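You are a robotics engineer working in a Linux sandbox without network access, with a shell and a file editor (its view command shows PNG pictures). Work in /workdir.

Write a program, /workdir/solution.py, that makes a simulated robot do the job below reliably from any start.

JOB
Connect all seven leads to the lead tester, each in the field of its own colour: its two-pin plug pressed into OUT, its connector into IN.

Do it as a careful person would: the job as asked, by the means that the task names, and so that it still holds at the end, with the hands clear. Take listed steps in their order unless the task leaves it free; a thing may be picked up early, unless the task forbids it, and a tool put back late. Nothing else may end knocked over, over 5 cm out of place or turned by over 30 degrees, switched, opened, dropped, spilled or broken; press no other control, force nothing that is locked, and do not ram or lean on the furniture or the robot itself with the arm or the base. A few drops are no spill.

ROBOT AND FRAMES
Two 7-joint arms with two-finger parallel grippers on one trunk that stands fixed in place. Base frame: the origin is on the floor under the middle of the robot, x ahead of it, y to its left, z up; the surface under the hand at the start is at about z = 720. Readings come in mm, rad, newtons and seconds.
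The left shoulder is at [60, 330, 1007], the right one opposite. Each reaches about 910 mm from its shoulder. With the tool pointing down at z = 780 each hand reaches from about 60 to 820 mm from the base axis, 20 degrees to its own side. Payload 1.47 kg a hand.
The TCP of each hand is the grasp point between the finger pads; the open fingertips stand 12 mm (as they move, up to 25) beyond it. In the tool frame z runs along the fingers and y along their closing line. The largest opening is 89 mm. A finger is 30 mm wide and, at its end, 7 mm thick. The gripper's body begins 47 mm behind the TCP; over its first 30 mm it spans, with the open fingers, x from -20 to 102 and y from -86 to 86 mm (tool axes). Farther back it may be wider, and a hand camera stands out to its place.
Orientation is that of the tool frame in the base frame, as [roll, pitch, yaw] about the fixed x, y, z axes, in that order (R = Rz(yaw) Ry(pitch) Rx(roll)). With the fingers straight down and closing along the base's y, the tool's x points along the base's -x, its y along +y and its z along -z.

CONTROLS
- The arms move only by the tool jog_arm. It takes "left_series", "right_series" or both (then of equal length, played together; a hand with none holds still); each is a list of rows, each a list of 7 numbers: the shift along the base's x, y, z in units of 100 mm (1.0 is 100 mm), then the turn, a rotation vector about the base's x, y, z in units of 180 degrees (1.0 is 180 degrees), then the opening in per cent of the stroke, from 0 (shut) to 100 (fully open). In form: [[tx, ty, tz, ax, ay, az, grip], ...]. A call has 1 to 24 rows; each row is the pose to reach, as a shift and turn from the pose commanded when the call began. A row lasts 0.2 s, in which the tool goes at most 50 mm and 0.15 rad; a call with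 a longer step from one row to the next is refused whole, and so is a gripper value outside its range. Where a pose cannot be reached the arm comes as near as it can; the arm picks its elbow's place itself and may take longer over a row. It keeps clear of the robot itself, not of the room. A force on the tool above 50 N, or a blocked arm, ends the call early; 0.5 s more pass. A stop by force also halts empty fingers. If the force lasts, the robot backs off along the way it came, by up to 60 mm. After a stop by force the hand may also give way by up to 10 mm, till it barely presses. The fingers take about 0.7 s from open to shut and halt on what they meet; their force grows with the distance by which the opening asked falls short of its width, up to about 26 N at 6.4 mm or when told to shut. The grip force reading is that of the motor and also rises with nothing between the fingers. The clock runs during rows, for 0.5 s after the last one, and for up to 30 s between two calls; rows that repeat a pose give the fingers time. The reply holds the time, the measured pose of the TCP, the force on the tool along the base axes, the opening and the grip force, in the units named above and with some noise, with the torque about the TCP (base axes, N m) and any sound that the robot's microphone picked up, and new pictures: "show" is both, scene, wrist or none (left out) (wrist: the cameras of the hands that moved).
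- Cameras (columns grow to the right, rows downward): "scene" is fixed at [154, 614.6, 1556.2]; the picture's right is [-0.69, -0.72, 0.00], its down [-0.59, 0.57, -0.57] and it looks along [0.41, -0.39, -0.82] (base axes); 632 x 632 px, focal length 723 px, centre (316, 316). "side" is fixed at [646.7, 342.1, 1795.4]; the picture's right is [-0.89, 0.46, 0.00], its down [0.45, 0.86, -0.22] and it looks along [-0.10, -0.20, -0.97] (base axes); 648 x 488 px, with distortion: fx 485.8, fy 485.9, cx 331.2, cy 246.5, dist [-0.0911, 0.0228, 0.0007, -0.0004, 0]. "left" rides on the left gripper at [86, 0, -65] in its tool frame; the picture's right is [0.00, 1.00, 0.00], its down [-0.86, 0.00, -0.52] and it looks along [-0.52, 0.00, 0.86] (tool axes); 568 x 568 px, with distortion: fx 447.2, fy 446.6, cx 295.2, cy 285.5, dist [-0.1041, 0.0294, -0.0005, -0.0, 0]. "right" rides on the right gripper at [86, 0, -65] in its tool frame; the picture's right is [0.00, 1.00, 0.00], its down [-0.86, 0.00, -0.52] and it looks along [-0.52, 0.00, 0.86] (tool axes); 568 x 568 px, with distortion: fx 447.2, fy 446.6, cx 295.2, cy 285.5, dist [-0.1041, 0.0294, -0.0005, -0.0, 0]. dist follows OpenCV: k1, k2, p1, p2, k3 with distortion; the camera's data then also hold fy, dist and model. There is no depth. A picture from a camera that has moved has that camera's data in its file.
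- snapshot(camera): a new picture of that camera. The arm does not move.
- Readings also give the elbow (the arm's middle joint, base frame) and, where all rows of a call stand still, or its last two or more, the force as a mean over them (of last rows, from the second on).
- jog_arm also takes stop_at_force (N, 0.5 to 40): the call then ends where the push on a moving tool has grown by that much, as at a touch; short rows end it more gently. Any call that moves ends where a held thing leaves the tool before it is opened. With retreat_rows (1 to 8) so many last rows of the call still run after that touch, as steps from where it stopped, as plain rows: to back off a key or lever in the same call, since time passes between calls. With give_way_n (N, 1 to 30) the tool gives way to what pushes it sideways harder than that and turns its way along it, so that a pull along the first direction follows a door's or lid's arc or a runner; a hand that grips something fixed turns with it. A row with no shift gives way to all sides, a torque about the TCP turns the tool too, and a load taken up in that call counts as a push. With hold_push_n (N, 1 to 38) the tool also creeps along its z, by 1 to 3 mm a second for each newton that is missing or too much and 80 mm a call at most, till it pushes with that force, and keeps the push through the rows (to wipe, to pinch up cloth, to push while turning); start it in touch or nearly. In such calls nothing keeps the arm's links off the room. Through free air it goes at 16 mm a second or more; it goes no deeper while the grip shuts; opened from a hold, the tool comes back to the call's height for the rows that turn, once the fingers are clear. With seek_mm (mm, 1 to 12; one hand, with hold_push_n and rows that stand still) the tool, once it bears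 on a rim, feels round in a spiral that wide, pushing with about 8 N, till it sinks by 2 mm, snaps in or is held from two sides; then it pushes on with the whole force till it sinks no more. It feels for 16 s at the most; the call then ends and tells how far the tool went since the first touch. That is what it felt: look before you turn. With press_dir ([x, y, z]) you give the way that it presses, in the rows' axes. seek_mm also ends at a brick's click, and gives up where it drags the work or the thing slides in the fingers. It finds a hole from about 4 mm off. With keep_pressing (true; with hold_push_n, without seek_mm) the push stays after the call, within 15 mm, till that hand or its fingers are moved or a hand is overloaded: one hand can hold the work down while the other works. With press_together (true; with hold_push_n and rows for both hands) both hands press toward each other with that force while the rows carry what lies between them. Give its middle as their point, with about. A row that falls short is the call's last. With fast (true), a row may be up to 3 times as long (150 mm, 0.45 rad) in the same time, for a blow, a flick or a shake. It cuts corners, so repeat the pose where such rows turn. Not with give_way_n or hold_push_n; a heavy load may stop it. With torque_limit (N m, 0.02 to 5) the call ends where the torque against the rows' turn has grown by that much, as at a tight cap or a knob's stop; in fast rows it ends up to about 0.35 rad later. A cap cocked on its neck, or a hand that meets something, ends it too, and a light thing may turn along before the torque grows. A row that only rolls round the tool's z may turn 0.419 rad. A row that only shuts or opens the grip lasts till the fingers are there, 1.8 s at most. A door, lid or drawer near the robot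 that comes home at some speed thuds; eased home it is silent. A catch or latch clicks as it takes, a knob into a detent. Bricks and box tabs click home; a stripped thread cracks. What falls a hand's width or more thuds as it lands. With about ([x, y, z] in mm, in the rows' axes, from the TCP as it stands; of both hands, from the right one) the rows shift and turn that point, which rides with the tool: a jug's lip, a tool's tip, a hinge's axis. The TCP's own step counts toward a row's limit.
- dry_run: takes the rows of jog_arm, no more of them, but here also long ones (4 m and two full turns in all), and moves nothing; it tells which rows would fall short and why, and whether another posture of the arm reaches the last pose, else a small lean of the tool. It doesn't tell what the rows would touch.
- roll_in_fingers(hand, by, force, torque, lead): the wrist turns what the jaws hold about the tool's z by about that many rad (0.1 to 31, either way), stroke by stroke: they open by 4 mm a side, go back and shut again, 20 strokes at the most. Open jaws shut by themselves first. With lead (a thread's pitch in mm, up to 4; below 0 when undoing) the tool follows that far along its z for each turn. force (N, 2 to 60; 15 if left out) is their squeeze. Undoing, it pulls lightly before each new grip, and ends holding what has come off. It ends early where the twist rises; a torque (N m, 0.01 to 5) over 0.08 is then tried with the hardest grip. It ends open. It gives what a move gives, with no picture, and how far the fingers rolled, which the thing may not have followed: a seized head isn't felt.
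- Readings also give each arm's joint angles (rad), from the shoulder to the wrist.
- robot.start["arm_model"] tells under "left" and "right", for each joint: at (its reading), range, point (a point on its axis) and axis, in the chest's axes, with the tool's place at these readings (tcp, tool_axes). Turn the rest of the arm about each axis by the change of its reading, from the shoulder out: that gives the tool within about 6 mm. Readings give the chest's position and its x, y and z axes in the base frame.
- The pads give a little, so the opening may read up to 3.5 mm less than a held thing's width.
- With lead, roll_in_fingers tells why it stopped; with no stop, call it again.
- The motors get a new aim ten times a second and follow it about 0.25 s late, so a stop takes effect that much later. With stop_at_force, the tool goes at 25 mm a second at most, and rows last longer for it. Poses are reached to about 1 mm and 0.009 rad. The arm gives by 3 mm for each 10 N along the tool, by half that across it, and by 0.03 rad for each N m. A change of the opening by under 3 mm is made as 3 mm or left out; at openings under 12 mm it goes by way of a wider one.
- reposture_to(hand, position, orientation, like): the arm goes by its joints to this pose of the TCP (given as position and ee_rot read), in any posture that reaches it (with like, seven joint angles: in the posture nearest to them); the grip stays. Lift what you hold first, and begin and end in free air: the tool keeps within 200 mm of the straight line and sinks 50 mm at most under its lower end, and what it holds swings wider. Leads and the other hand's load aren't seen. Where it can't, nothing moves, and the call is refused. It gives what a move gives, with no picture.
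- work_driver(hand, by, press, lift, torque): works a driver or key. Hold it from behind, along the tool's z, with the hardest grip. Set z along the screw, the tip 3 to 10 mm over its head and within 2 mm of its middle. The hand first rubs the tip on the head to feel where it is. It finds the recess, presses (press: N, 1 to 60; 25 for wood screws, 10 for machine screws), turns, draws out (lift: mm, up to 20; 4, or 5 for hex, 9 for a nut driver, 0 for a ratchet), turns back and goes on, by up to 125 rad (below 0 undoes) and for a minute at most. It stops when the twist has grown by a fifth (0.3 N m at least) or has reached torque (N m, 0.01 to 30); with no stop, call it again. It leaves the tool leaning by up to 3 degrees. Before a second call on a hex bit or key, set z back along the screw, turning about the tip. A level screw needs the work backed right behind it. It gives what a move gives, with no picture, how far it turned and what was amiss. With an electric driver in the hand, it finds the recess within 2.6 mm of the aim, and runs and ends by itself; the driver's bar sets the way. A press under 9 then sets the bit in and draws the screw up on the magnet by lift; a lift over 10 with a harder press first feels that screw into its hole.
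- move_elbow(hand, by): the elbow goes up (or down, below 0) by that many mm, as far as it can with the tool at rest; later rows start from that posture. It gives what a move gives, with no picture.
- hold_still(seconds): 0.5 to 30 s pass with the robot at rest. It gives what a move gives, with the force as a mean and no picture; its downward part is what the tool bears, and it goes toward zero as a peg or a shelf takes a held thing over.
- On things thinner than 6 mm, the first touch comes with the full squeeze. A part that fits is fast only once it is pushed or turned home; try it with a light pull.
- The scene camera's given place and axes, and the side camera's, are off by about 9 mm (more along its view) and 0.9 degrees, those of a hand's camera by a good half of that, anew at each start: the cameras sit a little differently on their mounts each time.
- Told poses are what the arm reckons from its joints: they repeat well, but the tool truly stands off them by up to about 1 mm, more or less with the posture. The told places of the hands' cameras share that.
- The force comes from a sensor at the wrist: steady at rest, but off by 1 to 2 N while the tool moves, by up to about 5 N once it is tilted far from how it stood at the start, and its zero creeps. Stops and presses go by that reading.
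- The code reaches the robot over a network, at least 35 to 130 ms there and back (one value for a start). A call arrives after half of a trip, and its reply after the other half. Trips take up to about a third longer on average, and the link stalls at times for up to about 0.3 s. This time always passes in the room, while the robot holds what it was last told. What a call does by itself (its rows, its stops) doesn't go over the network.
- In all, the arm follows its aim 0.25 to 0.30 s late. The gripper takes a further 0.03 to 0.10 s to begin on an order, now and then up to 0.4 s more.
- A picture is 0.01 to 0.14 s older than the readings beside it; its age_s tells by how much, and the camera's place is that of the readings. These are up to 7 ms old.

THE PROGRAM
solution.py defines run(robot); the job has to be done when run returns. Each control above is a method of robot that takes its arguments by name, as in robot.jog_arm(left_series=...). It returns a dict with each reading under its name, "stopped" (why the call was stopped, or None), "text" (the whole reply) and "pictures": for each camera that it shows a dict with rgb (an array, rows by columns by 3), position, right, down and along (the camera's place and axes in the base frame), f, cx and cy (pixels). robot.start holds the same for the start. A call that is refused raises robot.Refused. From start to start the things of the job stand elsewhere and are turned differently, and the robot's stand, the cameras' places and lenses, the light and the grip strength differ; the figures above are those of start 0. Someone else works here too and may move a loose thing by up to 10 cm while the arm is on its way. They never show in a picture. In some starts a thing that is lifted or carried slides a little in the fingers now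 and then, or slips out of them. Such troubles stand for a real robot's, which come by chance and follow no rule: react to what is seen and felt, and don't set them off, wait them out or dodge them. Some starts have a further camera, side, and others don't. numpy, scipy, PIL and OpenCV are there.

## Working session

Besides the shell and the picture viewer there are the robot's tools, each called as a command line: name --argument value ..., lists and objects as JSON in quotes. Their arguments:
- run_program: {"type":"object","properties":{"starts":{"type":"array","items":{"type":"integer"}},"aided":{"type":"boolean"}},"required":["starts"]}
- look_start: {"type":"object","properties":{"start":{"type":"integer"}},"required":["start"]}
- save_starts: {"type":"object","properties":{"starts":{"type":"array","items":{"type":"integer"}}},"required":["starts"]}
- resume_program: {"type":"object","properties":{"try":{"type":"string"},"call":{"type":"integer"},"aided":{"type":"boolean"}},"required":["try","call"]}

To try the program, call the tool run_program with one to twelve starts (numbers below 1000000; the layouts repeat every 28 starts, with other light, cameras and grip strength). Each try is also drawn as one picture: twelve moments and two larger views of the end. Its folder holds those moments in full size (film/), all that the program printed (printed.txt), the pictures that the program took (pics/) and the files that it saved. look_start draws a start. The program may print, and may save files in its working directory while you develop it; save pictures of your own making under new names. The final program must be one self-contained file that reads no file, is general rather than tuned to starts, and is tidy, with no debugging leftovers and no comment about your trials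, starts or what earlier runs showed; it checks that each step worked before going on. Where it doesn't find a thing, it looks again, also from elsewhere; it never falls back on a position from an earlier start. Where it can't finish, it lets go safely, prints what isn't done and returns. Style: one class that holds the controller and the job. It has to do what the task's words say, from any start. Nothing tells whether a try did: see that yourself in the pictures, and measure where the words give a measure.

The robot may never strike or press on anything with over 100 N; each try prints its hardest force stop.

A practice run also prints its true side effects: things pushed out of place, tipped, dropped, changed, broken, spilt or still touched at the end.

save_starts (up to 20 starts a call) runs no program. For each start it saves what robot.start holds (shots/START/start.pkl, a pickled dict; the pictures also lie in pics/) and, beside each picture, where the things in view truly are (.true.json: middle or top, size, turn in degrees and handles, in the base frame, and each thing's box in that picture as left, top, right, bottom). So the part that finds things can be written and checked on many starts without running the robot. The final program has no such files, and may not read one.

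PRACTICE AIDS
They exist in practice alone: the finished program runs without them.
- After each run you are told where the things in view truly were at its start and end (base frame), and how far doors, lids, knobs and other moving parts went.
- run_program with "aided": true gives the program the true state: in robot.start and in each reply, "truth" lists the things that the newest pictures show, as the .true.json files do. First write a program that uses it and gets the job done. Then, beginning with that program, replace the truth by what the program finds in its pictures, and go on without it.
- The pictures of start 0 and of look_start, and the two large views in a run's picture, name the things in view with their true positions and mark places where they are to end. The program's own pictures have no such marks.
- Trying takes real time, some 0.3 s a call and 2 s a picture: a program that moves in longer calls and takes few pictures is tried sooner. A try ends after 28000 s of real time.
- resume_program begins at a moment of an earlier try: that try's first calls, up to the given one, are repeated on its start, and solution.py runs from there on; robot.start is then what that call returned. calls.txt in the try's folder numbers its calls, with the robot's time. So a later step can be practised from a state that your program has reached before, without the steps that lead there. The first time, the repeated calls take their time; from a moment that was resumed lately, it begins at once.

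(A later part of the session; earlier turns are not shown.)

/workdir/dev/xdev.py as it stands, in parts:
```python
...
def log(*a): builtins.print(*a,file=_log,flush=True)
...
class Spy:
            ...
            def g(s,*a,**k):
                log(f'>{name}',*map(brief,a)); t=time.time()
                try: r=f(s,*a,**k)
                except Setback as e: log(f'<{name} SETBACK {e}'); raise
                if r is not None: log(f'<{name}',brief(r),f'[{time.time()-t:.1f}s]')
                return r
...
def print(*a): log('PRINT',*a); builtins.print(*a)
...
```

View /workdir/view/a.png

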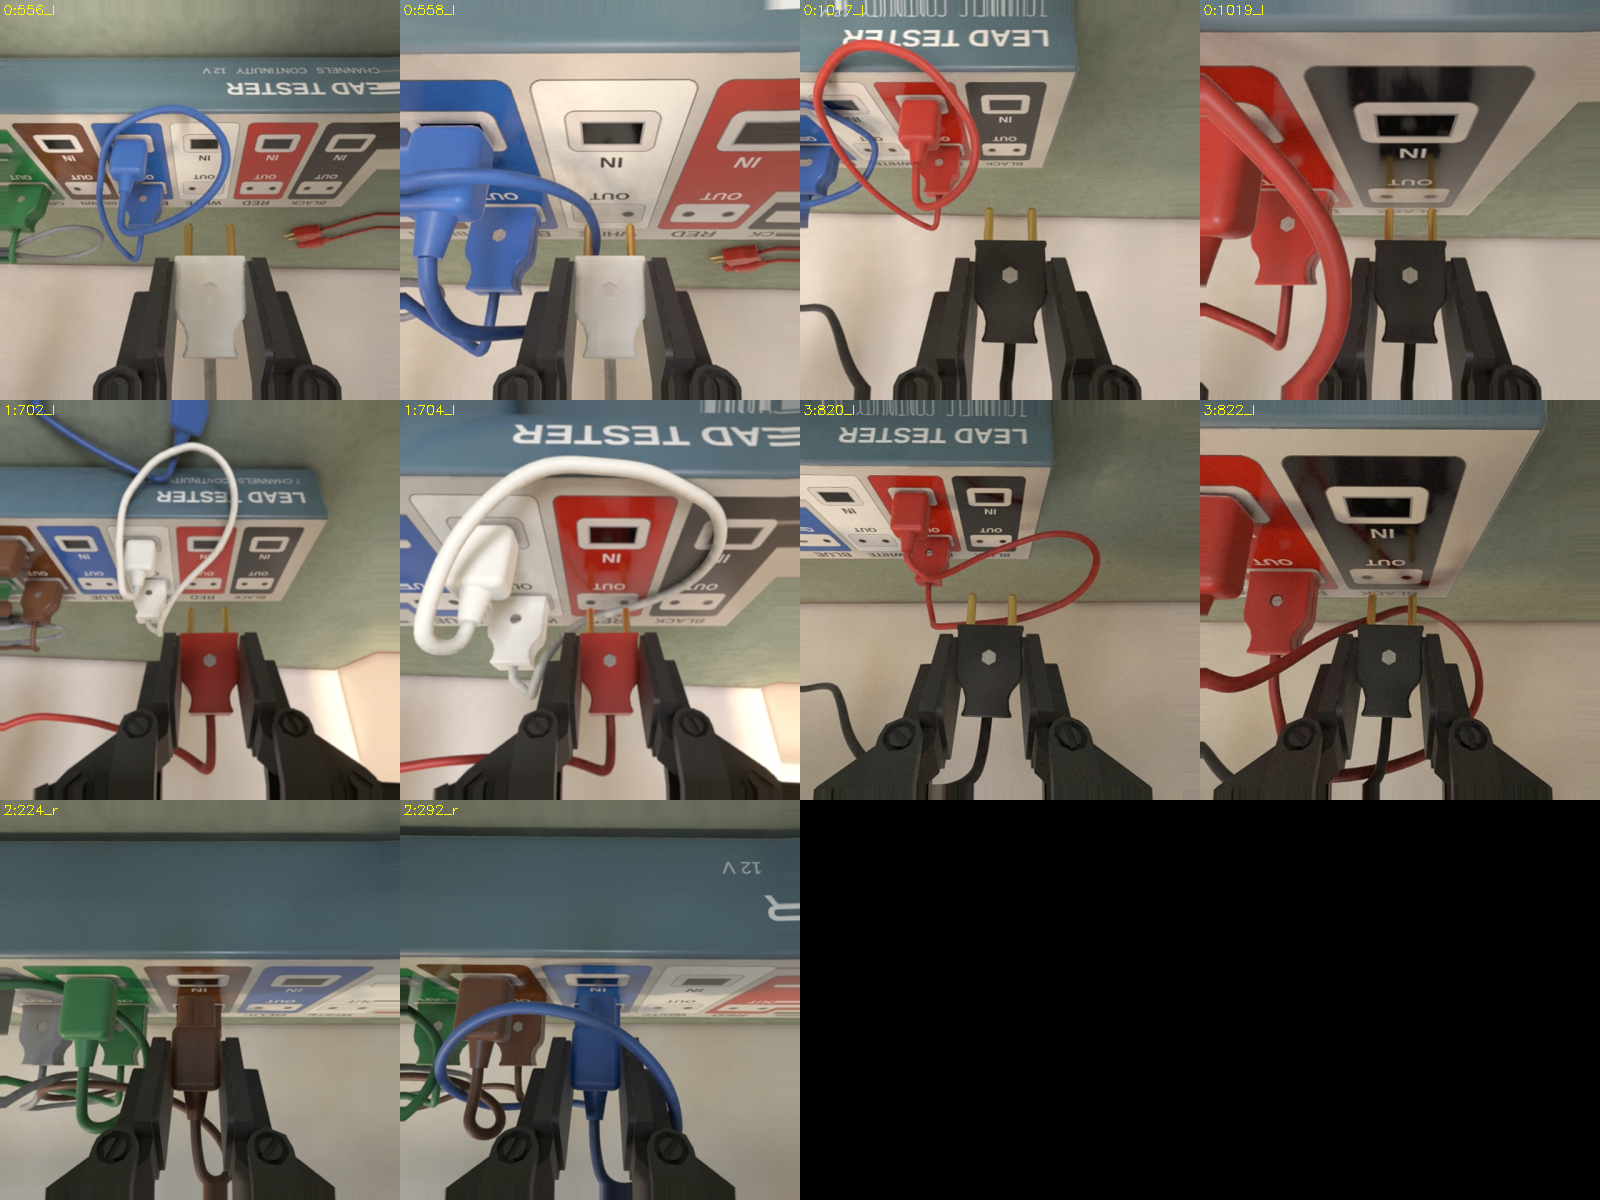

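```bash
cd /workdir; echo ---3 grey; python3 dev/sg.py 025 3 37 112; echo ---3 brown;  python3 dev/sg.py 025 3 325 346; echo ---3 blue; python3 dev/sg.py 025 3 446 500
```

```text
---3 grey
 37LOOKl
>aim plan(right plug~ pick [818.2 -160.5 752.4] x=[7 77 64] z=[24 61 -76] grip [-20.4 0. 25.1] x=[77 0 64] z=[64 0 -77] w=28.0 cost=12.4) 38l(626,200,1020) 39repl(202,418,1122) 40r(810,-159,824) 41LOOKr 42r(815,-156,775)g42.0 43r(819,-158,756)F-2,0,4 44r(819,-159,756)F-3,0,6g28.8 45r(551,-145,1157) 46r(392,124,1112) 47r(430,21,774) 48r(430,21,757) «row 3 (right hand): touch» 49r(430,21,757)g37.2 50r(430,56,798) 51r(391,56,981) 52r(391,56,981) 53r(396,127,878) 54LOOKr 55r(398,-26,922) 56LOOKr
fitp (like=0.84 score=1928 [430.6 1.4 732.1] x=[-23 -96 -18] z=[0 19 -98])
fitc ()
>aim plan(left plug pick [435.6 19.6 750.7] x=[-12 -64 76] z=[-20 -74 -65] grip [-22. 0. 14.9] x=[50 0 87] z=[87 0 -50] w=28.0 cost=0.3) 57r(398,-26,1019) 58repr(203,-417,1121) 59l(438,18,820) 60LOOKl 61l(435,22,776)g41.6 62l(436,20,751) 63l(436,21,751)g28.0 64l(460,40,1161) 65l(485,60,1115)
>catch right 66movl(485,60,1115) 67repr(330,42,1028) 68r(330,41,994) 78LOOKl 79LOOKr
fitc (like=0.53 score=604 [418.1 36.7 819.5] x=[0 -11 -99] z=[-63 -77 8])
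>present left <[418.1 36.7 819.5] x=[0 -11 -99] z=[-63 -77 8]> 80l(496,35,1100) 81r(331,41,996) 91LOOKl 92LOOKr
fitc (like=0.60 score=865 [423.3 61. 807.3] x=[-6 -12 -99] z=[95 31 -10])) 93r(372,51,874)g50.8 94r(410,59,828) 95r(410,59,828)g24.4
>put_down right 96l(490,109,1063) 97l(430,110,1005) 98l(430,110,930) 99r(430,-109,774)F-1,3,2 100r(430,-107,759)F-1,3,2 «row 3 (right hand): touch» 101r(430,-110,759)g32.8 102r(429,-150,797) 103r(390,-219,981) 104r(390,-220,981)
>catch right 105r(390,-220,1011) 106repr(204,-418,1121) 107l(460,82,1161) 108l(485,61,1115) 109movl(484,61,1115) 110repr(330,42,1028) 111r(330,40,994)
---3 brown
 325r(516,-57,980)
>aim plan(left connector~ pick [796.8 172.2 751.1] x=[26 96 0] z=[25 -7 -97] grip [-1.5 0. 25.] x=[100 0 0] z=[0 0 -100] w=21.0 cost=12.9) 327r(516,-58,1012) 328repr(203,-417,1121) 329repl(760,181,1026) 330l(780,177,820) 331LOOKl P[753,185,727] y-15 t90 C[803,170,727] y-15 t90; 332l(791,172,774)g35.2 333l(797,170,750) 334l(797,170,750)g22.4 335l(486,134,1160) 336l(431,128,796) 337l(430,140,771) 338l(430,140,754) «row 3 (left hand): touch» 339l(430,140,754)g31.2 340l(429,140,808) 341l(390,140,980) 342l(390,140,981) «heard: thud» 343l(392,16,873) 344LOOKl P[196,65,504] y25 t14 C[379,69,731] y-83 t90; 345l(391,16,1032) 346repl(435,248,1038)
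---3 blue
 446LOOKl P[486,-117,727] y69 t90 C[418,105,729] y135 t97;
>recover
>aim plan(left plug pick [502.6 335.6 746.4] x=[-1 -50 87] z=[-2 -87 -50] grip [-22. 0. 18.9] x=[50 0 87] z=[87 0 -50] w=28.0 cost=1.8) 448l(409,115,1019) 449repl(503,336,1019) 450l(502,335,816) 451LOOKl P[502,311,727] y178 t90 C[554,312,727] y178 t90; 452l(503,335,772)g41.6 453l(503,335,746) 454l(503,335,746)g28.0 455l(492,174,1160) 456l(484,60,1115)
>catch right 457repr(330,40,1027) 458r(329,42,995) 464LOOKl P[480,60,1085] y-91 t31 C[409,75,814] y55 t5; 465LOOKr
fitc (like=0.73 score=1026 [409. 76.3 816.] x=[-4 4 -100] z=[65 -75 -5])
>present left <[409. 76.3 816.] x=[-4 4 -100] z=[65 -75 -5]> 466l(482,118,1104) 467r(330,41,995) 477LOOKl P[480,114,1074] y-30 t30 C[424,67,803] y114 t7; 478LOOKr
fitc (like=0.70 score=1028 [423.7 68.4 806.4] x=[-13 10 -99] z=[-98 -16 11]) 479r(376,53,874)g50.8 480r(411,64,828) 481r(411,63,828)g24.0
>put_down right 482l(456,98,1083) 483l(456,98,1076) 484l(430,110,990) 485l(430,110,930) 486r(431,-109,774)F0,3,2 487r(430,-107,756)F-1,3,3 «row 3 (right hand): touch» 488r(431,-107,757)g32.4 489r(429,-149,795) 490r(390,-219,979) 491r(390,-219,980)
>catch right 492r(390,-219,1012) 493repr(203,-417,1122) 494l(460,82,1160) 495l(485,60,1116) 496repr(330,41,1027) 497r(330,40,995)
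```

```bash
cd /workdir; echo ---0 black; P=1 E=70 python3 dev/sg.py 025 0 1010 1032; echo ---3 black; P=1 E=70 python3 dev/sg.py 025 3 818 838; echo ---2; P=1 E=70 python3 dev/sg.py 025 2 219 234;  P=1 E=70 python3 dev/sg.py 025 2 288 302
```

```text
---0 black
 1010l(366.3,-44.7,817.2)g57.7 1011l(366.3,-44.7,817.2)g28.3
>gather 1012l(366.3,-44.7,817.1) 1013l(372.6,25.3,832.1) 1014l(380.4,110.5,930.7) 1015movl(380.5,110.5,930.5) 1016l(461.4,275.5,893.4) 1017LOOKl P[477,277,869] y96 t9 C[541,49,904] y73 t45; 1018l(540.9,279.9,829.9)
>press_in left 1019LOOKl P[556,282,806] y96 t9 C[541,49,904] y73 t45; 1020l(540.6,280.3,829.1) 1021l(541.7,276.0,824.2)F3,2,6 «the left tool went since the first touch: [1.6, -5.2, -2.1]» 1022l(540.0,276.8,843.6)
>sweep left 1023l(512.1,278.5,832.3) 1024l(512.9,278.6,824.3) «row 6 (left hand): touch» 1025l(512.8,278.3,826.1) 1026l(583.1,283.6,827.7) 1027l(540.3,279.8,829.5) 1028l(545.9,280.8,822.1)F0,4,7 «the left tool went since the first touch: [5.5, 1.0, -2.0]» 1029l(545.3,278.8,841.6) 1030l(540.9,279.9,835.5) 1031l(546.8,277.6,819.9)F1,4,7 «the left tool went since the first touch: [5.6, -3.1, -2.4]» 1032l(544.8,274.8,837.6)
---3 black
 818movl(430.1,110.2,930.2)g28.4 819l(577.3,182.7,895.1) 820LOOKl P[591,183,874] y91 t5 C[639,-49,903] y72 t45; 821l(658.0,181.8,831.5)
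>press_in left 822LOOKl P[671,181,811] y90 t5 C[639,-49,903] y72 t45; 823l(657.7,181.7,830.4) 824l(654.5,179.4,816.5) «the left tool went since the first touch: [-2.9, -2.5, -6.7] row 2 (le» 825l(654.4,179.3,816.5)F1,2,7 «the left tool went since the first touch: [-0.1, 0.0, 0.1]» 826l(653.5,180.4,833.6)
>sweep left 827l(630.0,181.4,835.4) 828l(629.7,182.4,823.3) «row 8 (left hand): touch» 829l(629.4,182.3,825.5) 830l(699.6,180.6,825.7) 831l(657.6,182.1,831.4) 832l(655.5,179.4,815.7) «the left tool went since the first touch: [-1.9, -1.7, -7.2] row 2 (le» 833l(655.4,179.3,815.4)F2,2,7 «the left tool went since the first touch: [0.0, 0.0, -0.2]» 834l(653.2,179.8,832.1) 835l(657.8,181.6,837.2) 836l(654.0,180.5,815.8) «the left tool went since the first touch: [-4.4, -0.7, -7.2] row 2 (le» 837l(653.8,180.6,815.2)F5,1,7 «the left tool went since the first touch: [0.0, 0.0, -0.5]» 838l(648.7,181.3,829.9)
---2
 219l(468.2,109.9,980.1)g36.9 220l(468.3,110.1,980.1) 221l(468.2,111.0,1011.9) 222repl(202.2,418.2,1121.2) 223r(484.5,39.9,828.9)g21.3
>press_in right 224LOOKr P[556,39,785] y89 t0 C[502,39,808] y89 t3; 225r(484.6,40.9,826.8) 226r(478.2,42.6,810.6)g20.7 «the right tool went since the first touch: [-6.2, 1.4, -11.4] row 2 (r» 227r(478.1,42.8,809.5)F6,-2,9g21.3 «the right tool went since the first touch: [0.0, 0.1, -0.8]» 228r(471.0,43.8,824.7)
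>sweep right 229r(464.8,41.5,831.3) 230r(465.4,41.5,820.4) «row 8 (right hand): touch» 231r(464.6,40.0,822.3) 232r(506.8,40.0,823.2) 233r(484.0,40.7,827.5) 234r(477.7,41.1,802.1)g20.7 «the right tool went since the first touch: [-6.7, -0.1, -18.4] heard: »
 288l(504.4,88.1,850.3) 289l(503.3,88.0,1018.0) 290repl(202.5,417.7,1121.3) 291r(486.2,87.7,828.0)g21.3
>press_in right 292LOOKr P[554,86,785] y88 t0 C[502,87,807] y90 t4; 293r(485.4,88.8,827.0) 294r(479.7,88.4,807.5)g20.7 «the right tool went since the first touch: [-5.5, -0.5, -14.5] row 2 (» 295r(479.6,88.5,807.2)F-1,-4,10 «the right tool went since the first touch: [0.0, 0.1, -0.3]» 296r(478.3,88.6,823.9)
>sweep right 297r(465.4,89.8,831.5) 298r(465.6,89.6,819.4) «row 9 (right hand): touch» 299r(465.8,88.1,821.3) 300r(508.6,87.4,822.0) 301r(484.8,88.2,827.5) 302r(481.6,88.3,802.9)g21.3 «the right tool went since the first touch: [-4.2, -0.3, -12.7] heard: »
```

```bash
cd /workdir; cat > dev/hang.py <<'E'
# hanging fits against the truth, and what the catch and the seat gave
import sys,glob,re,numpy as np
for d in sorted(sum([glob.glob(f'/workdir/runs/{t}_start*') for t in sys.argv[1:]],[])):
    L=open(d+'/log.txt').read().split('\n'); tr={}; n=0; pend=None; col=''
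    for l in L:
        m=re.match(r'\s+#(\d+) ',l)
        if m: n=int(m[1])
        if l.startswith('>advance'): col=l.split()[1]
        if ' look ' in l:
            for k,c,y,t in re.findall(r'(plug|connector):\[(.*?)\] yaw (\S+) tilt (\S+)',l): tr[k]=(np.array(eval(c)),float(y),t)
        if l.startswith('>see_hanging'): kind=l.split(',')[1][:-1]
        m=re.match(r'\s+fits 2 .*?\(fit\(like=(\S+)',l)
        if m: like=m[1]
        m=re.match(r'<see_hanging <\[(.*?)\] x=\[(.*?)\] z=\[(.*?)\]',l)
        if m:
            p,x,z=(np.array(list(map(float,g.split()))) for g in m.groups()); c,y,t=tr[kind]
            tilt=np.degrees(np.arctan2(np.hypot(*x[:2]),-x[2])); az=(np.degrees(np.arctan2(z[1],z[0]))+90-y+90)%180-90
            pend=f"{d[-10:]} {n} {col} {kind[0]} like {like} err {np.round(p-c).astype(int)} tilt {tilt:.0f}/{t} roll err {az:.0f}"; k2=kind
        if pend and l.startswith('>grip'): st=1
        if pend and l.startswith('>present'): pend=None
        m=re.search(r'gap=(\S+)',l)
        if pend and m and 'gap' not in pend and float(m[1])<32: pend+=f' gap {m[1]}'
        if pend and l.startswith('>press_in'): pr=True
        if pend and ' look ' in l and prev.startswith('>press_in') and tr[k2][0][2]<820 and tr[k2][0][2]>790: print(pend,'seat tilt',tr[k2][2]); pend=None
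        if pend and l.startswith(('>put_down','>recover')): print(pend,'-'); pend=None
        prev=l
E
python3 dev/hang.py 025; cat dev/ins.py | head -30; python3 dev/ins.py 025 | cut -c1-170
```

```text
import sys,glob,re
for d in sorted(glob.glob(f'/workdir/runs/{sys.argv[1]}_start*')):
    L=open(d+'/log.txt').read().split('\n'); c=''; pre=None
    for i,l in enumerate(L):
        if l.startswith('>advance'): c=l.split()[1]
        if 'first touch' in l or 'heard: snap' in l:
            g=lambda s,k:[float(x) for x in re.search(k+r'=\[([^]]*)\]',s)[1].split(',')]
            p0,p1=g(L[i-1],' p'),g(l,' p'); t=lambda s:int(re.search(r' t=(\d+)',s)[1])
            print(d[-6:],c,l.split()[0],l.split()[2],'F0',g(L[i-1],'F'),'d',[round(a-b,1) for a,b in zip(p1,p0)],'F',g(l,'F'),re.search(r'gap=(\S+)',l)[1],t(l)-t(L[i-1]),'s','SNAP' if 'snap' in l else '')
start0 grey #95 l F0 [0.1, -0.5, -0.6] d [1.0, -1.4, -24.2] F [1.1, -1.3, -0.6] 28.1 4 s SNAP
start0 grey #106 r F0 [1.2, -1.0, -1.9] d [-3.1, -0.8, -25.2] F [1.9, -1.2, -1.9] 20.8 10 s SNAP
start0 green #160 l F0 [-0.9, 0.3, -0.1] d [-1.1, -1.6, -23.1] F [0.6, 0.0, 0.0] 28.1 5 s SNAP
start0 green #170 r F0 [1.1, -1.4, -2.2] d [-0.1, 0.1, -22.4] F [1.4, -1.5, -1.9] 20.8 5 s SNAP
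start0 blue #471 l F0 [0.4, 0.3, -0.3] d [-0.9, -1.0, -23.5] F [1.1, -0.1, -0.1] 28.1 5 s SNAP
start0 blue #502 r F0 [1.7, -1.3, -2.9] d [-2.0, 0.7, -23.9] F [1.6, -1.3, -1.8] 20.8 5 s SNAP
start0 white #560 l F0 [-2.0, -0.6, 0.2] d [-1.5, -1.8, -18.4] F [-1.0, 0.1, 2.0] 28.1 4 s 
start0 white #561 l F0 [-1.0, 0.1, 2.0] d [-0.1, 0.0, -0.1] F [0.7, 0.0, 6.4] 28.1 17 s 
start0 white #568 l F0 [-0.8, -0.2, -0.1] d [-1.3, -2.8, -18.7] F [0.6, 1.4, 2.1] 28.1 6 s 
start0 white #569 l F0 [0.6, 1.4, 2.1] d [-0.1, -0.1, -0.1] F [0.1, -0.4, 7.8] 28.1 17 s 
start0 white #572 l F0 [-1.0, 0.0, -0.6] d [-1.5, -0.5, -25.1] F [0.1, -0.1, 1.1] 28.1 5 s 
start0 white #573 l F0 [0.1, -0.1, 1.1] d [-0.1, -0.1, -0.1] F [3.4, -0.1, 5.5] 28.1 17 s 
start0 red #965 l F0 [0.4, 0.1, 0.0] d [-0.5, -1.3, -24.1] F [0.7, 0.0, 0.2] 28.1 4 s SNAP
start0 red #974 r F0 [2.4, -0.8, -1.7] d [-1.2, 0.4, -22.9] F [3.4, -0.2, -2.0] 20.8 5 s SNAP
start0 black #1021 l F0 [0.0, 0.2, -0.1] d [1.1, -4.3, -4.9] F [2.9, 2.1, 6.2] 28.1 17 s 
start0 black #1028 l F0 [0.1, 0.0, 0.0] d [5.6, 1.0, -7.4] F [0.0, 4.0, 6.8] 28.1 17 s 
start0 black #1031 l F0 [0.4, 0.3, -0.2] d [5.9, -2.3, -15.6] F [1.1, 4.5, 6.8] 28.1 18 s 
start1 grey #90 l F0 [0.1, 0.0, 0.1] d [0.7, -1.5, -23.4] F [1.4, 0.2, 0.8] 28.1 4 s SNAP
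start1 grey #101 r F0 [0.3, -0.1, 0.3] d [-1.3, -1.0, -20.4] F [1.3, 0.2, 0.4] 20.8 9 s SNAP
start1 green #152 l F0 [0.0, 0.5, 0.4] d [0.2, -1.1, -21.6] F [1.1, 0.8, 1.9] 28.1 4 s SNAP
start1 green #162 r F0 [0.5, 0.3, 0.1] d [-1.2, 0.5, -20.1] F [-0.5, -0.2, 1.8] 21.2 4 s SNAP
start1 brown #204 l F0 [0.0, 0.7, 0.8] d [-0.3, -1.1, -25.2] F [-0.1, 1.2, 1.9] 28.1 4 s SNAP
start1 brown #214 r F0 [-0.2, 0.2, 0.2] d [0.7, 0.1, -20.5] F [0.4, 0.1, 1.3] 20.8 3 s SNAP
start1 blue #270 l F0 [-0.1, 0.5, 1.0] d [-0.4, -0.7, -23.7] F [1.4, -0.3, 1.1] 28.1 5 s SNAP
start1 white #642 l F0 [0.5, 1.7, -0.7] d [-2.0, -0.7, -22.5] F [0.9, 1.1, -0.2] 28.1 5 s SNAP
start1 white #651 r F0 [-0.3, 0.2, 0.3] d [2.3, 1.4, -23.0] F [0.2, 0.7, 1.7] 20.8 11 s SNAP
start1 red #706 l F0 [0.2, 1.2, -0.8] d [0.1, -0.1, -4.2] F [-1.3, 0.3, 7.5] 28.1 17 s 
start1 red #713 l F0 [0.8, 1.5, -0.4] d [-1.9, 5.5, -7.3] F [-6.0, -1.0, 10.7] 28.1 18 s 
start1 red #716 l F0 [0.9, 0.8, -0.7] d [-4.9, 3.3, -14.4] F [-2.8, -4.3, 8.3] 28.4 18 s 
start2 grey #83 l F0 [0.4, -0.1, -0.2] d [0.5, 0.7, -21.7] F [0.7, -0.5, 0.3] 27.9 4 s SNAP
start2 grey #94 r F0 [-0.3, 0.0, 0.3] d [-2.5, 0.5, -25.2] F [0.0, -0.1, 2.3] 20.7 5 s SNAP
start2 green #145 l F0 [0.8, -0.8, 0.0] d [-0.7, 0.4, -24.6] F [2.3, -1.3, 0.2] 27.9 5 s SNAP
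start2 green #155 r F0 [0.0, 0.4, 0.6] d [0.2, 0.8, -19.9] F [0.9, 1.1, 0.2] 20.7 4 s SNAP
start2 brown #216 l F0 [1.1, -0.6, 0.2] d [-0.1, -0.3, -23.4] F [1.2, -0.9, 1.5] 27.9 4 s SNAP
start2 brown #226 r F0 [0.0, -0.3, 0.0] d [-6.4, 1.7, -16.2] F [1.6, 1.0, 0.5] 20.7 10 s 
start2 brown #227 r F0 [1.6, 1.0, 0.5] d [-0.1, 0.2, -1.1] F [6.1, -2.2, 8.9] 21.3 17 s 
start2 brown #234 r F0 [-0.1, -0.2, -0.1] d [-6.3, 0.4, -25.4] F [0.7, -0.3, 1.1] 20.7 10 s SNAP
start2 blue #285 l F0 [0.5, -0.6, 0.1] d [-3.8, -0.5, -25.5] F [1.8, -0.8, 0.7] 27.9 7 s SNAP
start2 blue #294 r F0 [0.2, -0.4, 0.0] d [-5.7, -0.4, -19.5] F [1.3, 0.3, 1.2] 20.7 14 s 
start2 blue #295 r F0 [1.3, 0.3, 1.2] d [-0.1, 0.1, -0.3] F [-1.2, -3.6, 9.6] 20.7 18 s 
start2 blue #302 r F0 [0.2, -0.5, -0.1] d [-3.2, 0.1, -24.6] F [1.2, -1.2, 0.6] 21.3 10 s SNAP
start3 green #311 l F0 [0.3, 1.9, -1.0] d [-0.2, -2.0, -22.8] F [0.8, 1.2, 0.6] 28.0 4 s SNAP
start3 green #321 r F0 [-0.2, 0.5, 0.0] d [0.1, -0.8, -20.0] F [0.0, 0.1, 0.9] 20.8 4 s SNAP
start3 red #773 l F0 [1.1, 2.2, -1.1] d [-2.9, -2.1, -23.1] F [1.7, 2.9, 0.2] 28.0 6 s SNAP
start3 red #782 r F0 [-0.5, 0.3, -0.2] d [0.6, 0.0, -18.6] F [0.5, 0.3, 1.7] 20.8 4 s SNAP
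start3 black #824 l F0 [0.3, 1.9, -0.8] d [-3.2, -2.3, -13.9] F [1.6, 2.0, 0.5] 28.4 7 s 
start3 black #825 l F0 [1.6, 2.0, 0.5] d [-0.1, -0.1, 0.0] F [0.6, 2.3, 7.0] 28.4 17 s 
start3 black #832 l F0 [0.6, 2.0, -0.7] d [-2.1, -2.7, -15.7] F [-0.1, 1.9, 1.8] 28.4 6 s 
start3 black #833 l F0 [-0.1, 1.9, 1.8] d [-0.1, -0.1, -0.3] F [1.8, 1.7, 6.8] 28.4 17 s 
start3 black #836 l F0 [0.3, 1.6, -0.7] d [-3.8, -1.1, -21.4] F [0.1, 1.7, 0.7] 28.4 7 s 
start3 black #837 l F0 [0.1, 1.7, 0.7] d [-0.2, 0.1, -0.6] F [4.8, 0.7, 7.0] 28.4 17 s Traceback (most recent call last):
  File "/workdir/dev/hang.py", line 16, in <module>
    p,x,z=(np.array(list(map(float,g.split()))) for g in m.groups()); c,y,t=tr[kind]
                                                                            ~~^^^^^^
KeyError: 'connector'
```

```bash
cd /workdir; sed -i 's/c,y,t=tr\[kind\]/c,y,t=tr.get(kind,(p*0,0,"?"))/; s/and tr\[k2\]\[0\]\[2\]<820/and k2 in tr and tr[k2][0][2]<820/' dev/hang.py; python3 dev/hang.py 025; python3 dev/sg.py 025 2 195 216
```

```text
025_start0 232 brown p like 0.85 err [0 0 0] tilt 10/11 roll err 1 gap 28.3 -
025_start0 316 brown c like 0.61 err [ 0  0 -2] tilt 47/134 roll err 12 -
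025_start0 351 brown c like 0.64 err [ 1  0 -2] tilt 47/134 roll err 13 -
025_start0 403 brown p like 0.78 err [-1  0 -1] tilt 67/68 roll err 25 gap 28.3 -
025_start0 456 blue c like 0.80 err [1 0 0] tilt 7/7 roll err -4 gap 21.6 -
025_start0 547 white c like 0.67 err [0 0 0] tilt 6/6 roll err 10 gap 21.3 -
025_start0 951 red c like 0.81 err [ 1  0 -1] tilt 6/6 roll err -2 gap 21.3 seat tilt 2
025_start0 1008 black p like 0.43 err [-2  0  4] tilt 9/3 roll err -10 gap 28.3 seat tilt 9
025_start0 1108 black c like 0.54 err [ 2  0 -2] tilt 60/62 roll err -46 gap 23.9 -
025_start1 191 brown c like 0.80 err [ 1  1 -1] tilt 4/6 roll err 10 gap 21.2 seat tilt 2
025_start1 255 blue c like 0.82 err [0 1 1] tilt 7/7 roll err -5 gap 21.2 -
025_start1 475 white p like 0.58 err [-1  0  1] tilt 2/4 roll err -2 gap 28.1 -
025_start1 629 white p like 0.66 err [0 2 0] tilt 66/65 roll err 19 gap 28.1 seat tilt 1
025_start1 692 red c like 0.83 err [0 2 0] tilt 6/6 roll err 2 gap 20.8 -
025_start2 203 brown c like 0.80 err [ 0 -1  1] tilt 6/6 roll err 22 gap 21.3 seat tilt 3
025_start2 271 blue c like 0.79 err [ 0 -1  2] tilt 8/7 roll err -5 gap 21.7 seat tilt 4
025_start3 92 grey c like 0.60 err [423  61 807] tilt 8/? roll err -72 gap 24.4 -
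025_start3 297 green c like 0.84 err [426  66 805] tilt 7/? roll err -71 gap 21.2 -
025_start3 478 blue c like 0.70 err [0 1 3] tilt 9/7 roll err -15 gap 24.0 -
025_start3 521 blue c like 0.76 err [1 1 0] tilt 59/61 roll err 30 gap 21.2 -
025_start3 717 red p like 0.50 err [2 1 0] tilt 3/6 roll err 1 gap 30.0 -
025_start3 759 red p like 0.32 err [-2 -1  3] tilt 38/41 roll err -20 gap 29.2 seat tilt 6
025_start3 811 black p like 0.62 err [2 1 0] tilt 3/4 roll err -3 gap 28.4 seat tilt 5
 202LOOKl P[421,60,1087] y-91 t28 C[347,48,818] y105 t6; 203LOOKr
fitc (like=0.80 score=1178 [346.8 47.3 818.6] x=[-1 -10 -100] z=[79 60 -7]) 204r(295,29,883)g50.7 205r(335,43,839) 206r(334,43,839)g21.3
>gather 207l(379,78,1093)g27.9 208l(378,88,1074) 209l(372,110,929) 210movr(367,-110,930) 211l(457,41,894) 212LOOKl P[476,41,872] y89 t2 C[518,-190,908] y74 t42; 213l(537,38,832)
>press_in left 214LOOKl P[556,38,810] y89 t2 C[518,-190,908] y74 t42; 215l(537,40,830) 216l(537,39,806) «the left tool went since the first touch: [-0.1, -0.2, -16.2] heard: snap row 2 (left hand): it sank and bears again, or is held f»
```

```bash
cd /workdir; cat src/c_arm.py; cat dev/fake.py | head -70; cat dev/dry.sh dev/k13.py; grep -n "def see_openings" -A28 src/b_tester.py; grep -n "def panel_shows" -A14 src/b_tester.py; sed -n 1,22p src/b_tester.py
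```

```text
# ---------------------------------------------------------------- the arms
# The same joint angles give mirrored postures of the two arms.

PARKED = np.array([-0.55, -1.05, 0.0, 2.35, 0.0, 1.8, -2.0])
SWIVELS = [np.array([0.4 + 0.8 * k, 0.3, -k, 1.7, 0.3 * k, 1.2, -2.0]) for k in (0.0, 0.6, -0.6, 1.2, -1.2)]
TRAVEL_HEIGHT = TABLE + 280
GENTLE = (16.0, 0.09)


def arm_chain(start, hand):
    """The arm's joints and tool in the base frame, at the joint readings 'at'."""
    model = start['arm_model'][hand]
    chest = pose(start['chest position'], np.array(start['chest axes'], float).T)
    axes = np.array([unit(chest[:3, :3] @ a) for a in np.array(model['axis'], float)])
    cross = np.array([np.cross(np.eye(3), a) for a in axes])
    return {'at': np.array(model['at']), 'range': np.array(model['range']), 'axes': axes,
            'cross': cross, 'square': cross @ cross, 'points': apply(chest, model['point']),
            'tool': chest @ pose(model['tcp'], np.array(model['tool_axes'], float).T)}


def arm_at(chain, joints):
    """Tool pose, and a point on and the direction of each joint's axis."""
    change = (joints - chain['at'])[:, None, None]
    turns = np.eye(3) + np.sin(change) * chain['cross'] + (1 - np.cos(change)) * chain['square']
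    R, t, points, axes = np.eye(3), np.zeros(3), [], []
    for point, axis, own in zip(chain['points'], chain['axes'], turns):
        points.append(R @ point + t)
        axes.append(R @ axis)
        R = R @ own
        t = points[-1] - R @ point
    return pose(t, R) @ chain['tool'], np.array(points), np.array(axes)


def follow(chain, joints, goal):
    """Joints after the arm has followed its aim to a nearby pose, the tool's pose, and the joints' places and axes."""
    low, high = chain['range'].T
    at, points, axes = arm_at(chain, joints)
    for _ in range(3):
        error = np.append((goal[:3, 3] - at[:3, 3]) / 1000, cv2.Rodrigues(goal[:3, :3] @ at[:3, :3].T)[0])
        if error @ error < 1e-7:
            break
        lever = (at[:3, 3] - points) / 1000
        jacobian = np.hstack([axes[:, [1, 2, 0]] * lever[:, [2, 0, 1]] - axes[:, [2, 0, 1]] * lever[:, [1, 2, 0]], axes]).T
        for _ in range(2):
            change = jacobian.T @ np.linalg.solve(jacobian @ jacobian.T + 2e-4 * np.eye(6), error)
            beyond = (joints + change < low) | (joints + change > high)
            if not beyond.any():
                break
            jacobian = jacobian * ~beyond
        joints = np.clip(joints + change, low, high)
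        at, points, axes = arm_at(chain, joints)
    return joints, at, (points, axes)


def step_count(start, target, step, swing):
    return int(np.ceil(max(*np.divide(distance(start, target), (step, swing)), 0.5)))


def between(start, target, share):
    return pose(start[:3, 3] + (target - start)[:3, 3] * share, turn(turn_vector(target @ inverse(start)) * share) @ start[:3, :3])


def steps(start, targets, step=45.0, swing=0.14):
    """Poses along straight lines from the start through the targets, at most step mm and swing rad apart."""
    return [at[0] for at in joint_steps([start], [[target] for target in targets], step, swing)]


def joint_steps(starts, stages, step=45.0, swing=0.14):
    """The same for tools that move together; each stage has a target for each of them."""
    path = []
    for targets in stages:
        count = max(step_count(*ends, step, swing) for ends in zip(starts, targets))
        path += [[between(*ends, k / count) for ends in zip(starts, targets)] for k in range(1, count + 1)]
        starts = targets
    return path


def link_balls(points, axes):
    """Balls (x, y, z, radius) that hold the arm's links, from the places and axes of its joints."""
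    wrist = points[4]
    forearm, knuckle = wrist + axes[4] * ((points[3] - wrist) @ axes[4]), points[6] + axes[6] * ((wrist - points[6]) @ axes[6])
    places = [np.linspace(points[0], points[2], 5), np.linspace(forearm, wrist, 7), np.linspace(knuckle, points[6], 3)]
    places += [middle + np.outer((-1, 1), axis) * 50 for middle, axis in
               ((points[2], axes[3]), (points[3], axes[3]), (forearm, axes[3]), (wrist, axes[5] * 0.8))]
    return np.c_[np.vstack(places), [65] * 5 + [55] * 7 + [50] * 3 + [58] * 6 + [52] * 2]


def arm_blocks(chain, joints, gap):
    """Blocks round an arm and its hand."""
    tool, points, axes = arm_at(chain, joints)
    half = 58 + 0.4 * gap
    return [block(tool, -20, 20, -gap / 2 - 25, gap / 2 + 25, -47, 27), block(tool, -55, 112, -half, half, -190, -40),
            *(block(pose(ball[:3]), *np.tile((-0.9 * ball[3], 0.9 * ball[3]), 3)) for ball in link_balls(points, axes))]


def posture_near(chain, joints, goal):
    """Joints that put the tool at a pose, found from a starting posture; None where that fails."""
    endless = dict(chain, range=chain['range'] * np.array([1, 1, 1, 1, 1, 1, 9])[:, None])
    at = arm_at(chain, joints)[0]
    for aim in steps(at, [goal], 150, 0.4) + [goal]:
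        joints, at, _ = follow(endless, joints, aim)
    joints = np.append(joints[:6], (joints[6] + np.pi) % (2 * np.pi) - np.pi)
    return joints if has_arrived(chain, joints, at, goal) else None


def has_arrived(chain, joints, at, goal):
    """Is the tool at its goal, with some travel left in every joint and a bend in the elbow?"""
    low, high = chain['range'].T
    return (np.abs(at - goal)[:3].max() < 1.5 and np.abs(at - goal)[:3, :3].max() < 0.01
            and (joints > low + 0.05).all() and (joints < high - 0.05).all() and joints[3] > 0.65)


def rehearse(chain, joints, legs):
    """The joints after some legs, each (targets, opening, obstacles); None where the arm can't follow or would touch."""
    start = arm_at(chain, joints)[0]
    for targets, gap, obstacles in legs:
        for goal in steps(start, targets):
            before = joints
            joints, at, links = follow(chain, joints, goal)
            if (not has_arrived(chain, joints, at, goal) or np.abs(joints - before).max() > 0.5
                    or clearance(np.vstack([hand_at(goal, gap), link_balls(*links)]), obstacles) < 0):
                return None
        start = targets[-1]
    return joints


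def rehearse_together(chains, joints, gaps, stages, obstacles):
    """The same for both arms at once, which also have to keep clear of each other."""
    joints = list(joints)
    for goals in joint_steps([arm_at(*arm)[0] for arm in zip(chains, joints)], stages, *GENTLE):
        for k in (0, 1):
            others = packed(obstacles + arm_blocks(chains[1 - k], joints[1 - k], gaps[1 - k]))
            joints[k] = rehearse(chains[k], joints[k], [([goals[k]], gaps[k], others)])
            if joints[k] is None:
                return None
    return joints


def raised(chain, tool, gap):
    """The pose over a tool pose from which the hand can travel above everything on the table."""
    return in_reach(chain, shifted(tool, Z * max(TRAVEL_HEIGHT - lowest(hand_at(tool, gap)), 0)))


def stretch(chain, tool):
    """The distance from the shoulder to the wrist that a tool pose needs."""
    x, y, z = apply(inverse(tool), chain['points'][0])
    return np.hypot(np.hypot(x, y) - 76, z + 247)


def in_reach(chain, tool):
    """A pose, drawn toward the shoulder as far as the arm's length asks."""
    inward = unit((chain['points'][0] - tool[:3, 3]) * (1, 1, 0))
    while stretch(chain, tool) > 625:
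        tool = shifted(tool, 10 * inward)
    return tool
"""Kinematic stand-in for the robot, with perception replaced by known poses."""
import sys; sys.path.insert(0,'/workdir/dev')
import os,pickle,glob,time,traceback
for f in sorted(glob.glob('/workdir/src/[a-m]*.py')): exec(compile(open(f).read(),f,'exec'))
np.set_printoptions(precision=1,suppress=True,linewidth=200)
class Fake:
    class Refused(Exception): pass
    def __init__(s,start):
        s.start=start; s.ch={h:arm_chain(start,h) for h in HANDS}; s.q={h:PARKED.copy() for h in HANDS}; s.gap={h:OPEN for h in HANDS}
        s.width={h:0 for h in HANDS}; s.start=dict(start,**s.state()); s.n=0; s.trouble=[]
    def state(s,text=''):
        r={'stopped':None,'text':text}
        for h in HANDS:
            T=arm_at(s.ch[h],s.q[h])[0]
            r.update({h+'_position':T[:3,3],h+'_ee_rot':Rotation.from_matrix(T[:3,:3]).as_euler('xyz'),h+'_joint angles':s.q[h].tolist(),h+'_finger_gap':s.gap[h],h+'_ft_force':[0,0,0]})
        return r
    def jog_arm(s,**k):
        s.n+=1
        for h in HANDS:
            T=arm_at(s.ch[h],s.q[h])[0]
            for r in k.get(h+'_series',[]):
                r=np.array(r); g=pose(T[:3,3]+r[:3]*100,turn(r[3:6]*np.pi)@T[:3,:3])
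                s.q[h],at,_=follow(s.ch[h],s.q[h],g); s.gap[h]=r[6]*OPEN/100 if r[6] else s.width[h]
                if not is_near(at,g,3,0.03): s.trouble.append((s.n,h,g[:3,3].round(),s.q[h].round(2).tolist())); break
        return s.state('heard: snap')
    def reposture_to(s,hand,position,orientation,like):
        s.n+=1; s.q[hand]=np.array(like); return s.state()
    def move_elbow(s,hand,by):
        q=posture_near(s.ch[hand],SWIVELS[0],arm_at(s.ch[hand],s.q[hand])[0])
        if q is not None: s.q[hand]=q
        return s.state()
    def hold_still(s,seconds): return s.state()
class Dry(LeadJob):
    def look(s,hand): return {'hand':hand}
    def aim(s,plan):
        s.visit(plan['hand'],way_in(plan['pick'],70),plan['legs']); s.loose.pop(plan['end']); return plan['pick']
    def grip(s,hold): s.robot.width[hold['hand']]=hold['width']; LeadJob.grip(s,hold); s.txt+=f" {hold['hand'][0].upper()}{hold['end'][1][0]}{'' if hold['seating'] else '~'}"
    def check_tester(s,hand): pass
    def wait_till_still(s,hand): pass
    def look_closely(s,colour,place): s.loose[s.last[0]]=s.last[1]
    def set_down(s,hand):
        h=s.held[hand]; p=s.tool(hand)@inverse(h['grip']); s.last=(h['end'],flat_pose(p[0,3],p[1,3],TABLE+LYING[h['end'][1]],yaw_of(p))); s.txt+=f" lay{p[:2,3].round().astype(int)}{np.degrees(yaw_of(p)):.0f}"; LeadJob.set_down(s,hand)
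    def present(s,*a): s.txt+=' p'; LeadJob.present(s,*a)
    def locate(s,colour):
        s.txt+=' loc'
        for k,(e,g) in enumerate(zip(s.free_ends(colour),(0,150))):
            p=s.guesses.get(colour,np.array([400,0,0])); s.loose[e]=flat_pose(p[0],p[1]-np.sign(p[1])*-g,TABLE+LYING[e[1]],np.pi-2*k)
    def put_down(s,hand): s.txt+=' down'+hand[0].upper(); LeadJob.put_down(s,hand)
    def pull_out(s,end): s.txt+=' pull'; LeadJob.pull_out(s,end)
    def attempt(s,step,*a):
        WHY.clear()
        try: step(*a)
        except Setback as e:
            s.txt+=f' [{e}]'+''.join('\n     '+w[:190] for w in [w for w in WHY if w!='ok'][:V])+'\n'*bool(V); return False
        return True
V=int(os.environ.get('V',0))
def best_fits(views,end,room,count,known,stance):
    s=JOB; A=[h for h in s.held][0]; T=s.tool(A); p=T@inverse(s.held[A]['grip']); d=unit(-p[:3,0]*(1,1,0))
    n=turn(Z*s.offset)@d
    return [{'likeness':1,'pose':pose(T[:3,3]+d*60-310*Z,np.c_[-Z,np.cross(n,-Z),n])}]
def dry(d,n):
    st=pickle.load(open(f"/workdir/shots/{int(d.split('start')[1])%28}/start.pkl",'rb'))
    j=Dry(Fake(st)); S=pickle.load(open(f'/workdir/runs/{d}/state{n:03d}.pkl','rb'))
    for k in ('tester','room','loose','tester_known'): setattr(j,k,S[k])
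    j.offset=0; return j
def play(j,offsets=(0,0.7,-0.7,0.3)):
    global JOB; JOB=j; out=[]
    for i,c in enumerate(FIELDS):
        j.offset=offsets[i%len(offsets)]; j.txt=c; t=time.time()
        j.connect(c)
for a in "016_start0 36" "016_start1 37"; do (timeout 280 python3 dev/k13.py $a 2>&1 | cut -c1-250 | head -20 > /tmp/o_${a% *}) & done; wait; for a in "016_start2 37" "016_start3 37"; do (timeout 280 python3 dev/k13.py $a 2>&1 | cut -c1-250 | head -20 > /tmp/o_${a% *}) & done; wait;  cat /tmp/o_016_start[0-3] | tr '\n' '|' | sed 's/|grey/\ngrey/g'
exec(open('/workdir/dev/fake.py').read().split("if __name__")[0])
j=dry(sys.argv[1],int(sys.argv[2])); JOB=j
for i,c in enumerate(FIELDS):
    j.offset=(0,0.7,-0.7,0.3)[i%4]; j.txt=c; t=time.time()
    for _ in range(7):
        if not j.free_ends(c) or not j.attempt(j.advance,c): break
    if j.free_ends(c): j.txt+=' FAILED'; j.seated|={(c,k) for k in PIECES}; j.held={}; j.robot.q={h:PARKED.copy() for h in HANDS}; j.openings={h:OPEN for h in HANDS}; j.now=j.robot.state()
    if j.robot.trouble: j.txt+=f' TROUBLE {j.robot.trouble[0]}'; j.robot.trouble=[]
    print(j.txt,f'{time.time()-t:.0f}s',flush=True)
96:def see_openings(view, tester, reach):
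97-    """Indices and pixels of the openings that show unhidden within reach (mm) of where they are expected."""
98-    step = 0.25
99-    grey = cv2.cvtColor(view['rgb'], cv2.COLOR_RGB2GRAY).astype(np.float32)
100-    found = {}
101-    for is_pocket, half_x, half_y in ((False, 5.5, 5.5), (True, 7.5, 12.0)):
102-        template = opening_template(half_x, half_y, step, is_pocket)
103-        patch = grid(-half_x - reach, half_x + reach, -half_y - reach, half_y + reach, step)
104-        for index, place in enumerate(OPENINGS):
105-            if (index % 3 == 2) != is_pocket:
106-                continue
107-            corners = project(view['pose'], apply(tester, place + grid(-6, 6, -6, 6, 12)))
108-            if not open_sight(view, corners).all():
109-                continue
110-            image = sample(grey, project(view['pose'], apply(tester, place + patch)))
111-            at, height = peak(cv2.matchTemplate(image, template, cv2.TM_CCOEFF_NORMED))
112-            offset = np.append(at * step - reach, 0)
113-            if height > 0.85 and np.abs(offset).max() < reach - step:
114-                found[index] = project(view['pose'], apply(tester, place + offset))
115-    order = sorted(found)
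116-    return np.array(order, int), np.array([found[k] for k in order]).reshape(-1, 2)
117-
118-
119-def fit_tester(view, tester, indices, pixels, freedom):
120-    """The tester's pose that explains the seen openings; freedom: how far each of its 6 values may stray."""
121-    def misfit(six):
122-        moved = tester @ small_move(six * freedom)
123-        return np.append((project(view['pose'], apply(moved, OPENINGS[indices])) - pixels).ravel() / 0.3, six)
124-    fit = least_squares(misfit, np.zeros(6), loss='soft_l1')
76:def panel_shows(view, tester):
77-    """Does a view show the panel at a pose, rather than beside it or not at all?"""
78-    points = grid(-80, 32, -176, 176, 2)
79-    colours, model, scores = contrast(view['rgb']), contrast(panel_picture(points)), []
80-    for shift in (0 * X, 7 * Y, -7 * Y, *np.outer((-50, -25, -7, 7, 25, 50), X)):
81-        pixels = project(view['pose'], apply(tester, points + shift))
82-        shown = open_sight(view, pixels)
83-        a, b = (c[shown] - c[shown].sum(0) / (shown.sum() + 1) for c in (sample(colours, pixels), model))
84-        scores.append((a * b).sum() / np.sqrt((a * a).sum() * (b * b).sum() + 100))
85-    return scores[0] >= max(0.3, *scores)
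86-
87-
88-def opening_template(half_x, half_y, step, is_pocket):
89-    fine = grid(-half_x - step * 0.375, half_x + step * 0.375, -half_y - step * 0.375, half_y + step * 0.375, step / 4)
90-    x, y = fine[..., 0], fine[..., 1]

# ---------------------------------------------------------------- the tester
# Its frame lies on its top at the middle field's OUT: x away from the IN row, y along the row.

FIELDS = ('grey', 'green', 'brown', 'blue', 'white', 'red', 'black')
FIELD_PAINT = {'grey': (150, 150, 152), 'green': (50, 135, 70), 'brown': (110, 62, 42), 'blue': (50, 95, 180),
               'white': (235, 235, 230), 'red': (195, 45, 42), 'black': (42, 42, 45)}
PITCH = 48.0
IN_ROW = -56.0
PIN_OFFSET = 9.5
TESTER_HEIGHT = 55.0
TESTER_NEAR, TESTER_FAR, TESTER_END = -82.0, 34.0, 178.0


def socket_place(colour, kind):
    return np.array([0.0 if kind == 'plug' else IN_ROW, PITCH * (FIELDS.index(colour) - 3), 0.0])


def opening_places():
    """Middles of the 21 openings: per field the two holes of OUT, then IN."""
    return np.array([socket_place(colour, kind) + side * PIN_OFFSET * Y for colour in FIELDS
                     for kind, side in (('plug', -1), ('plug', 1), ('connector', 0))])
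```

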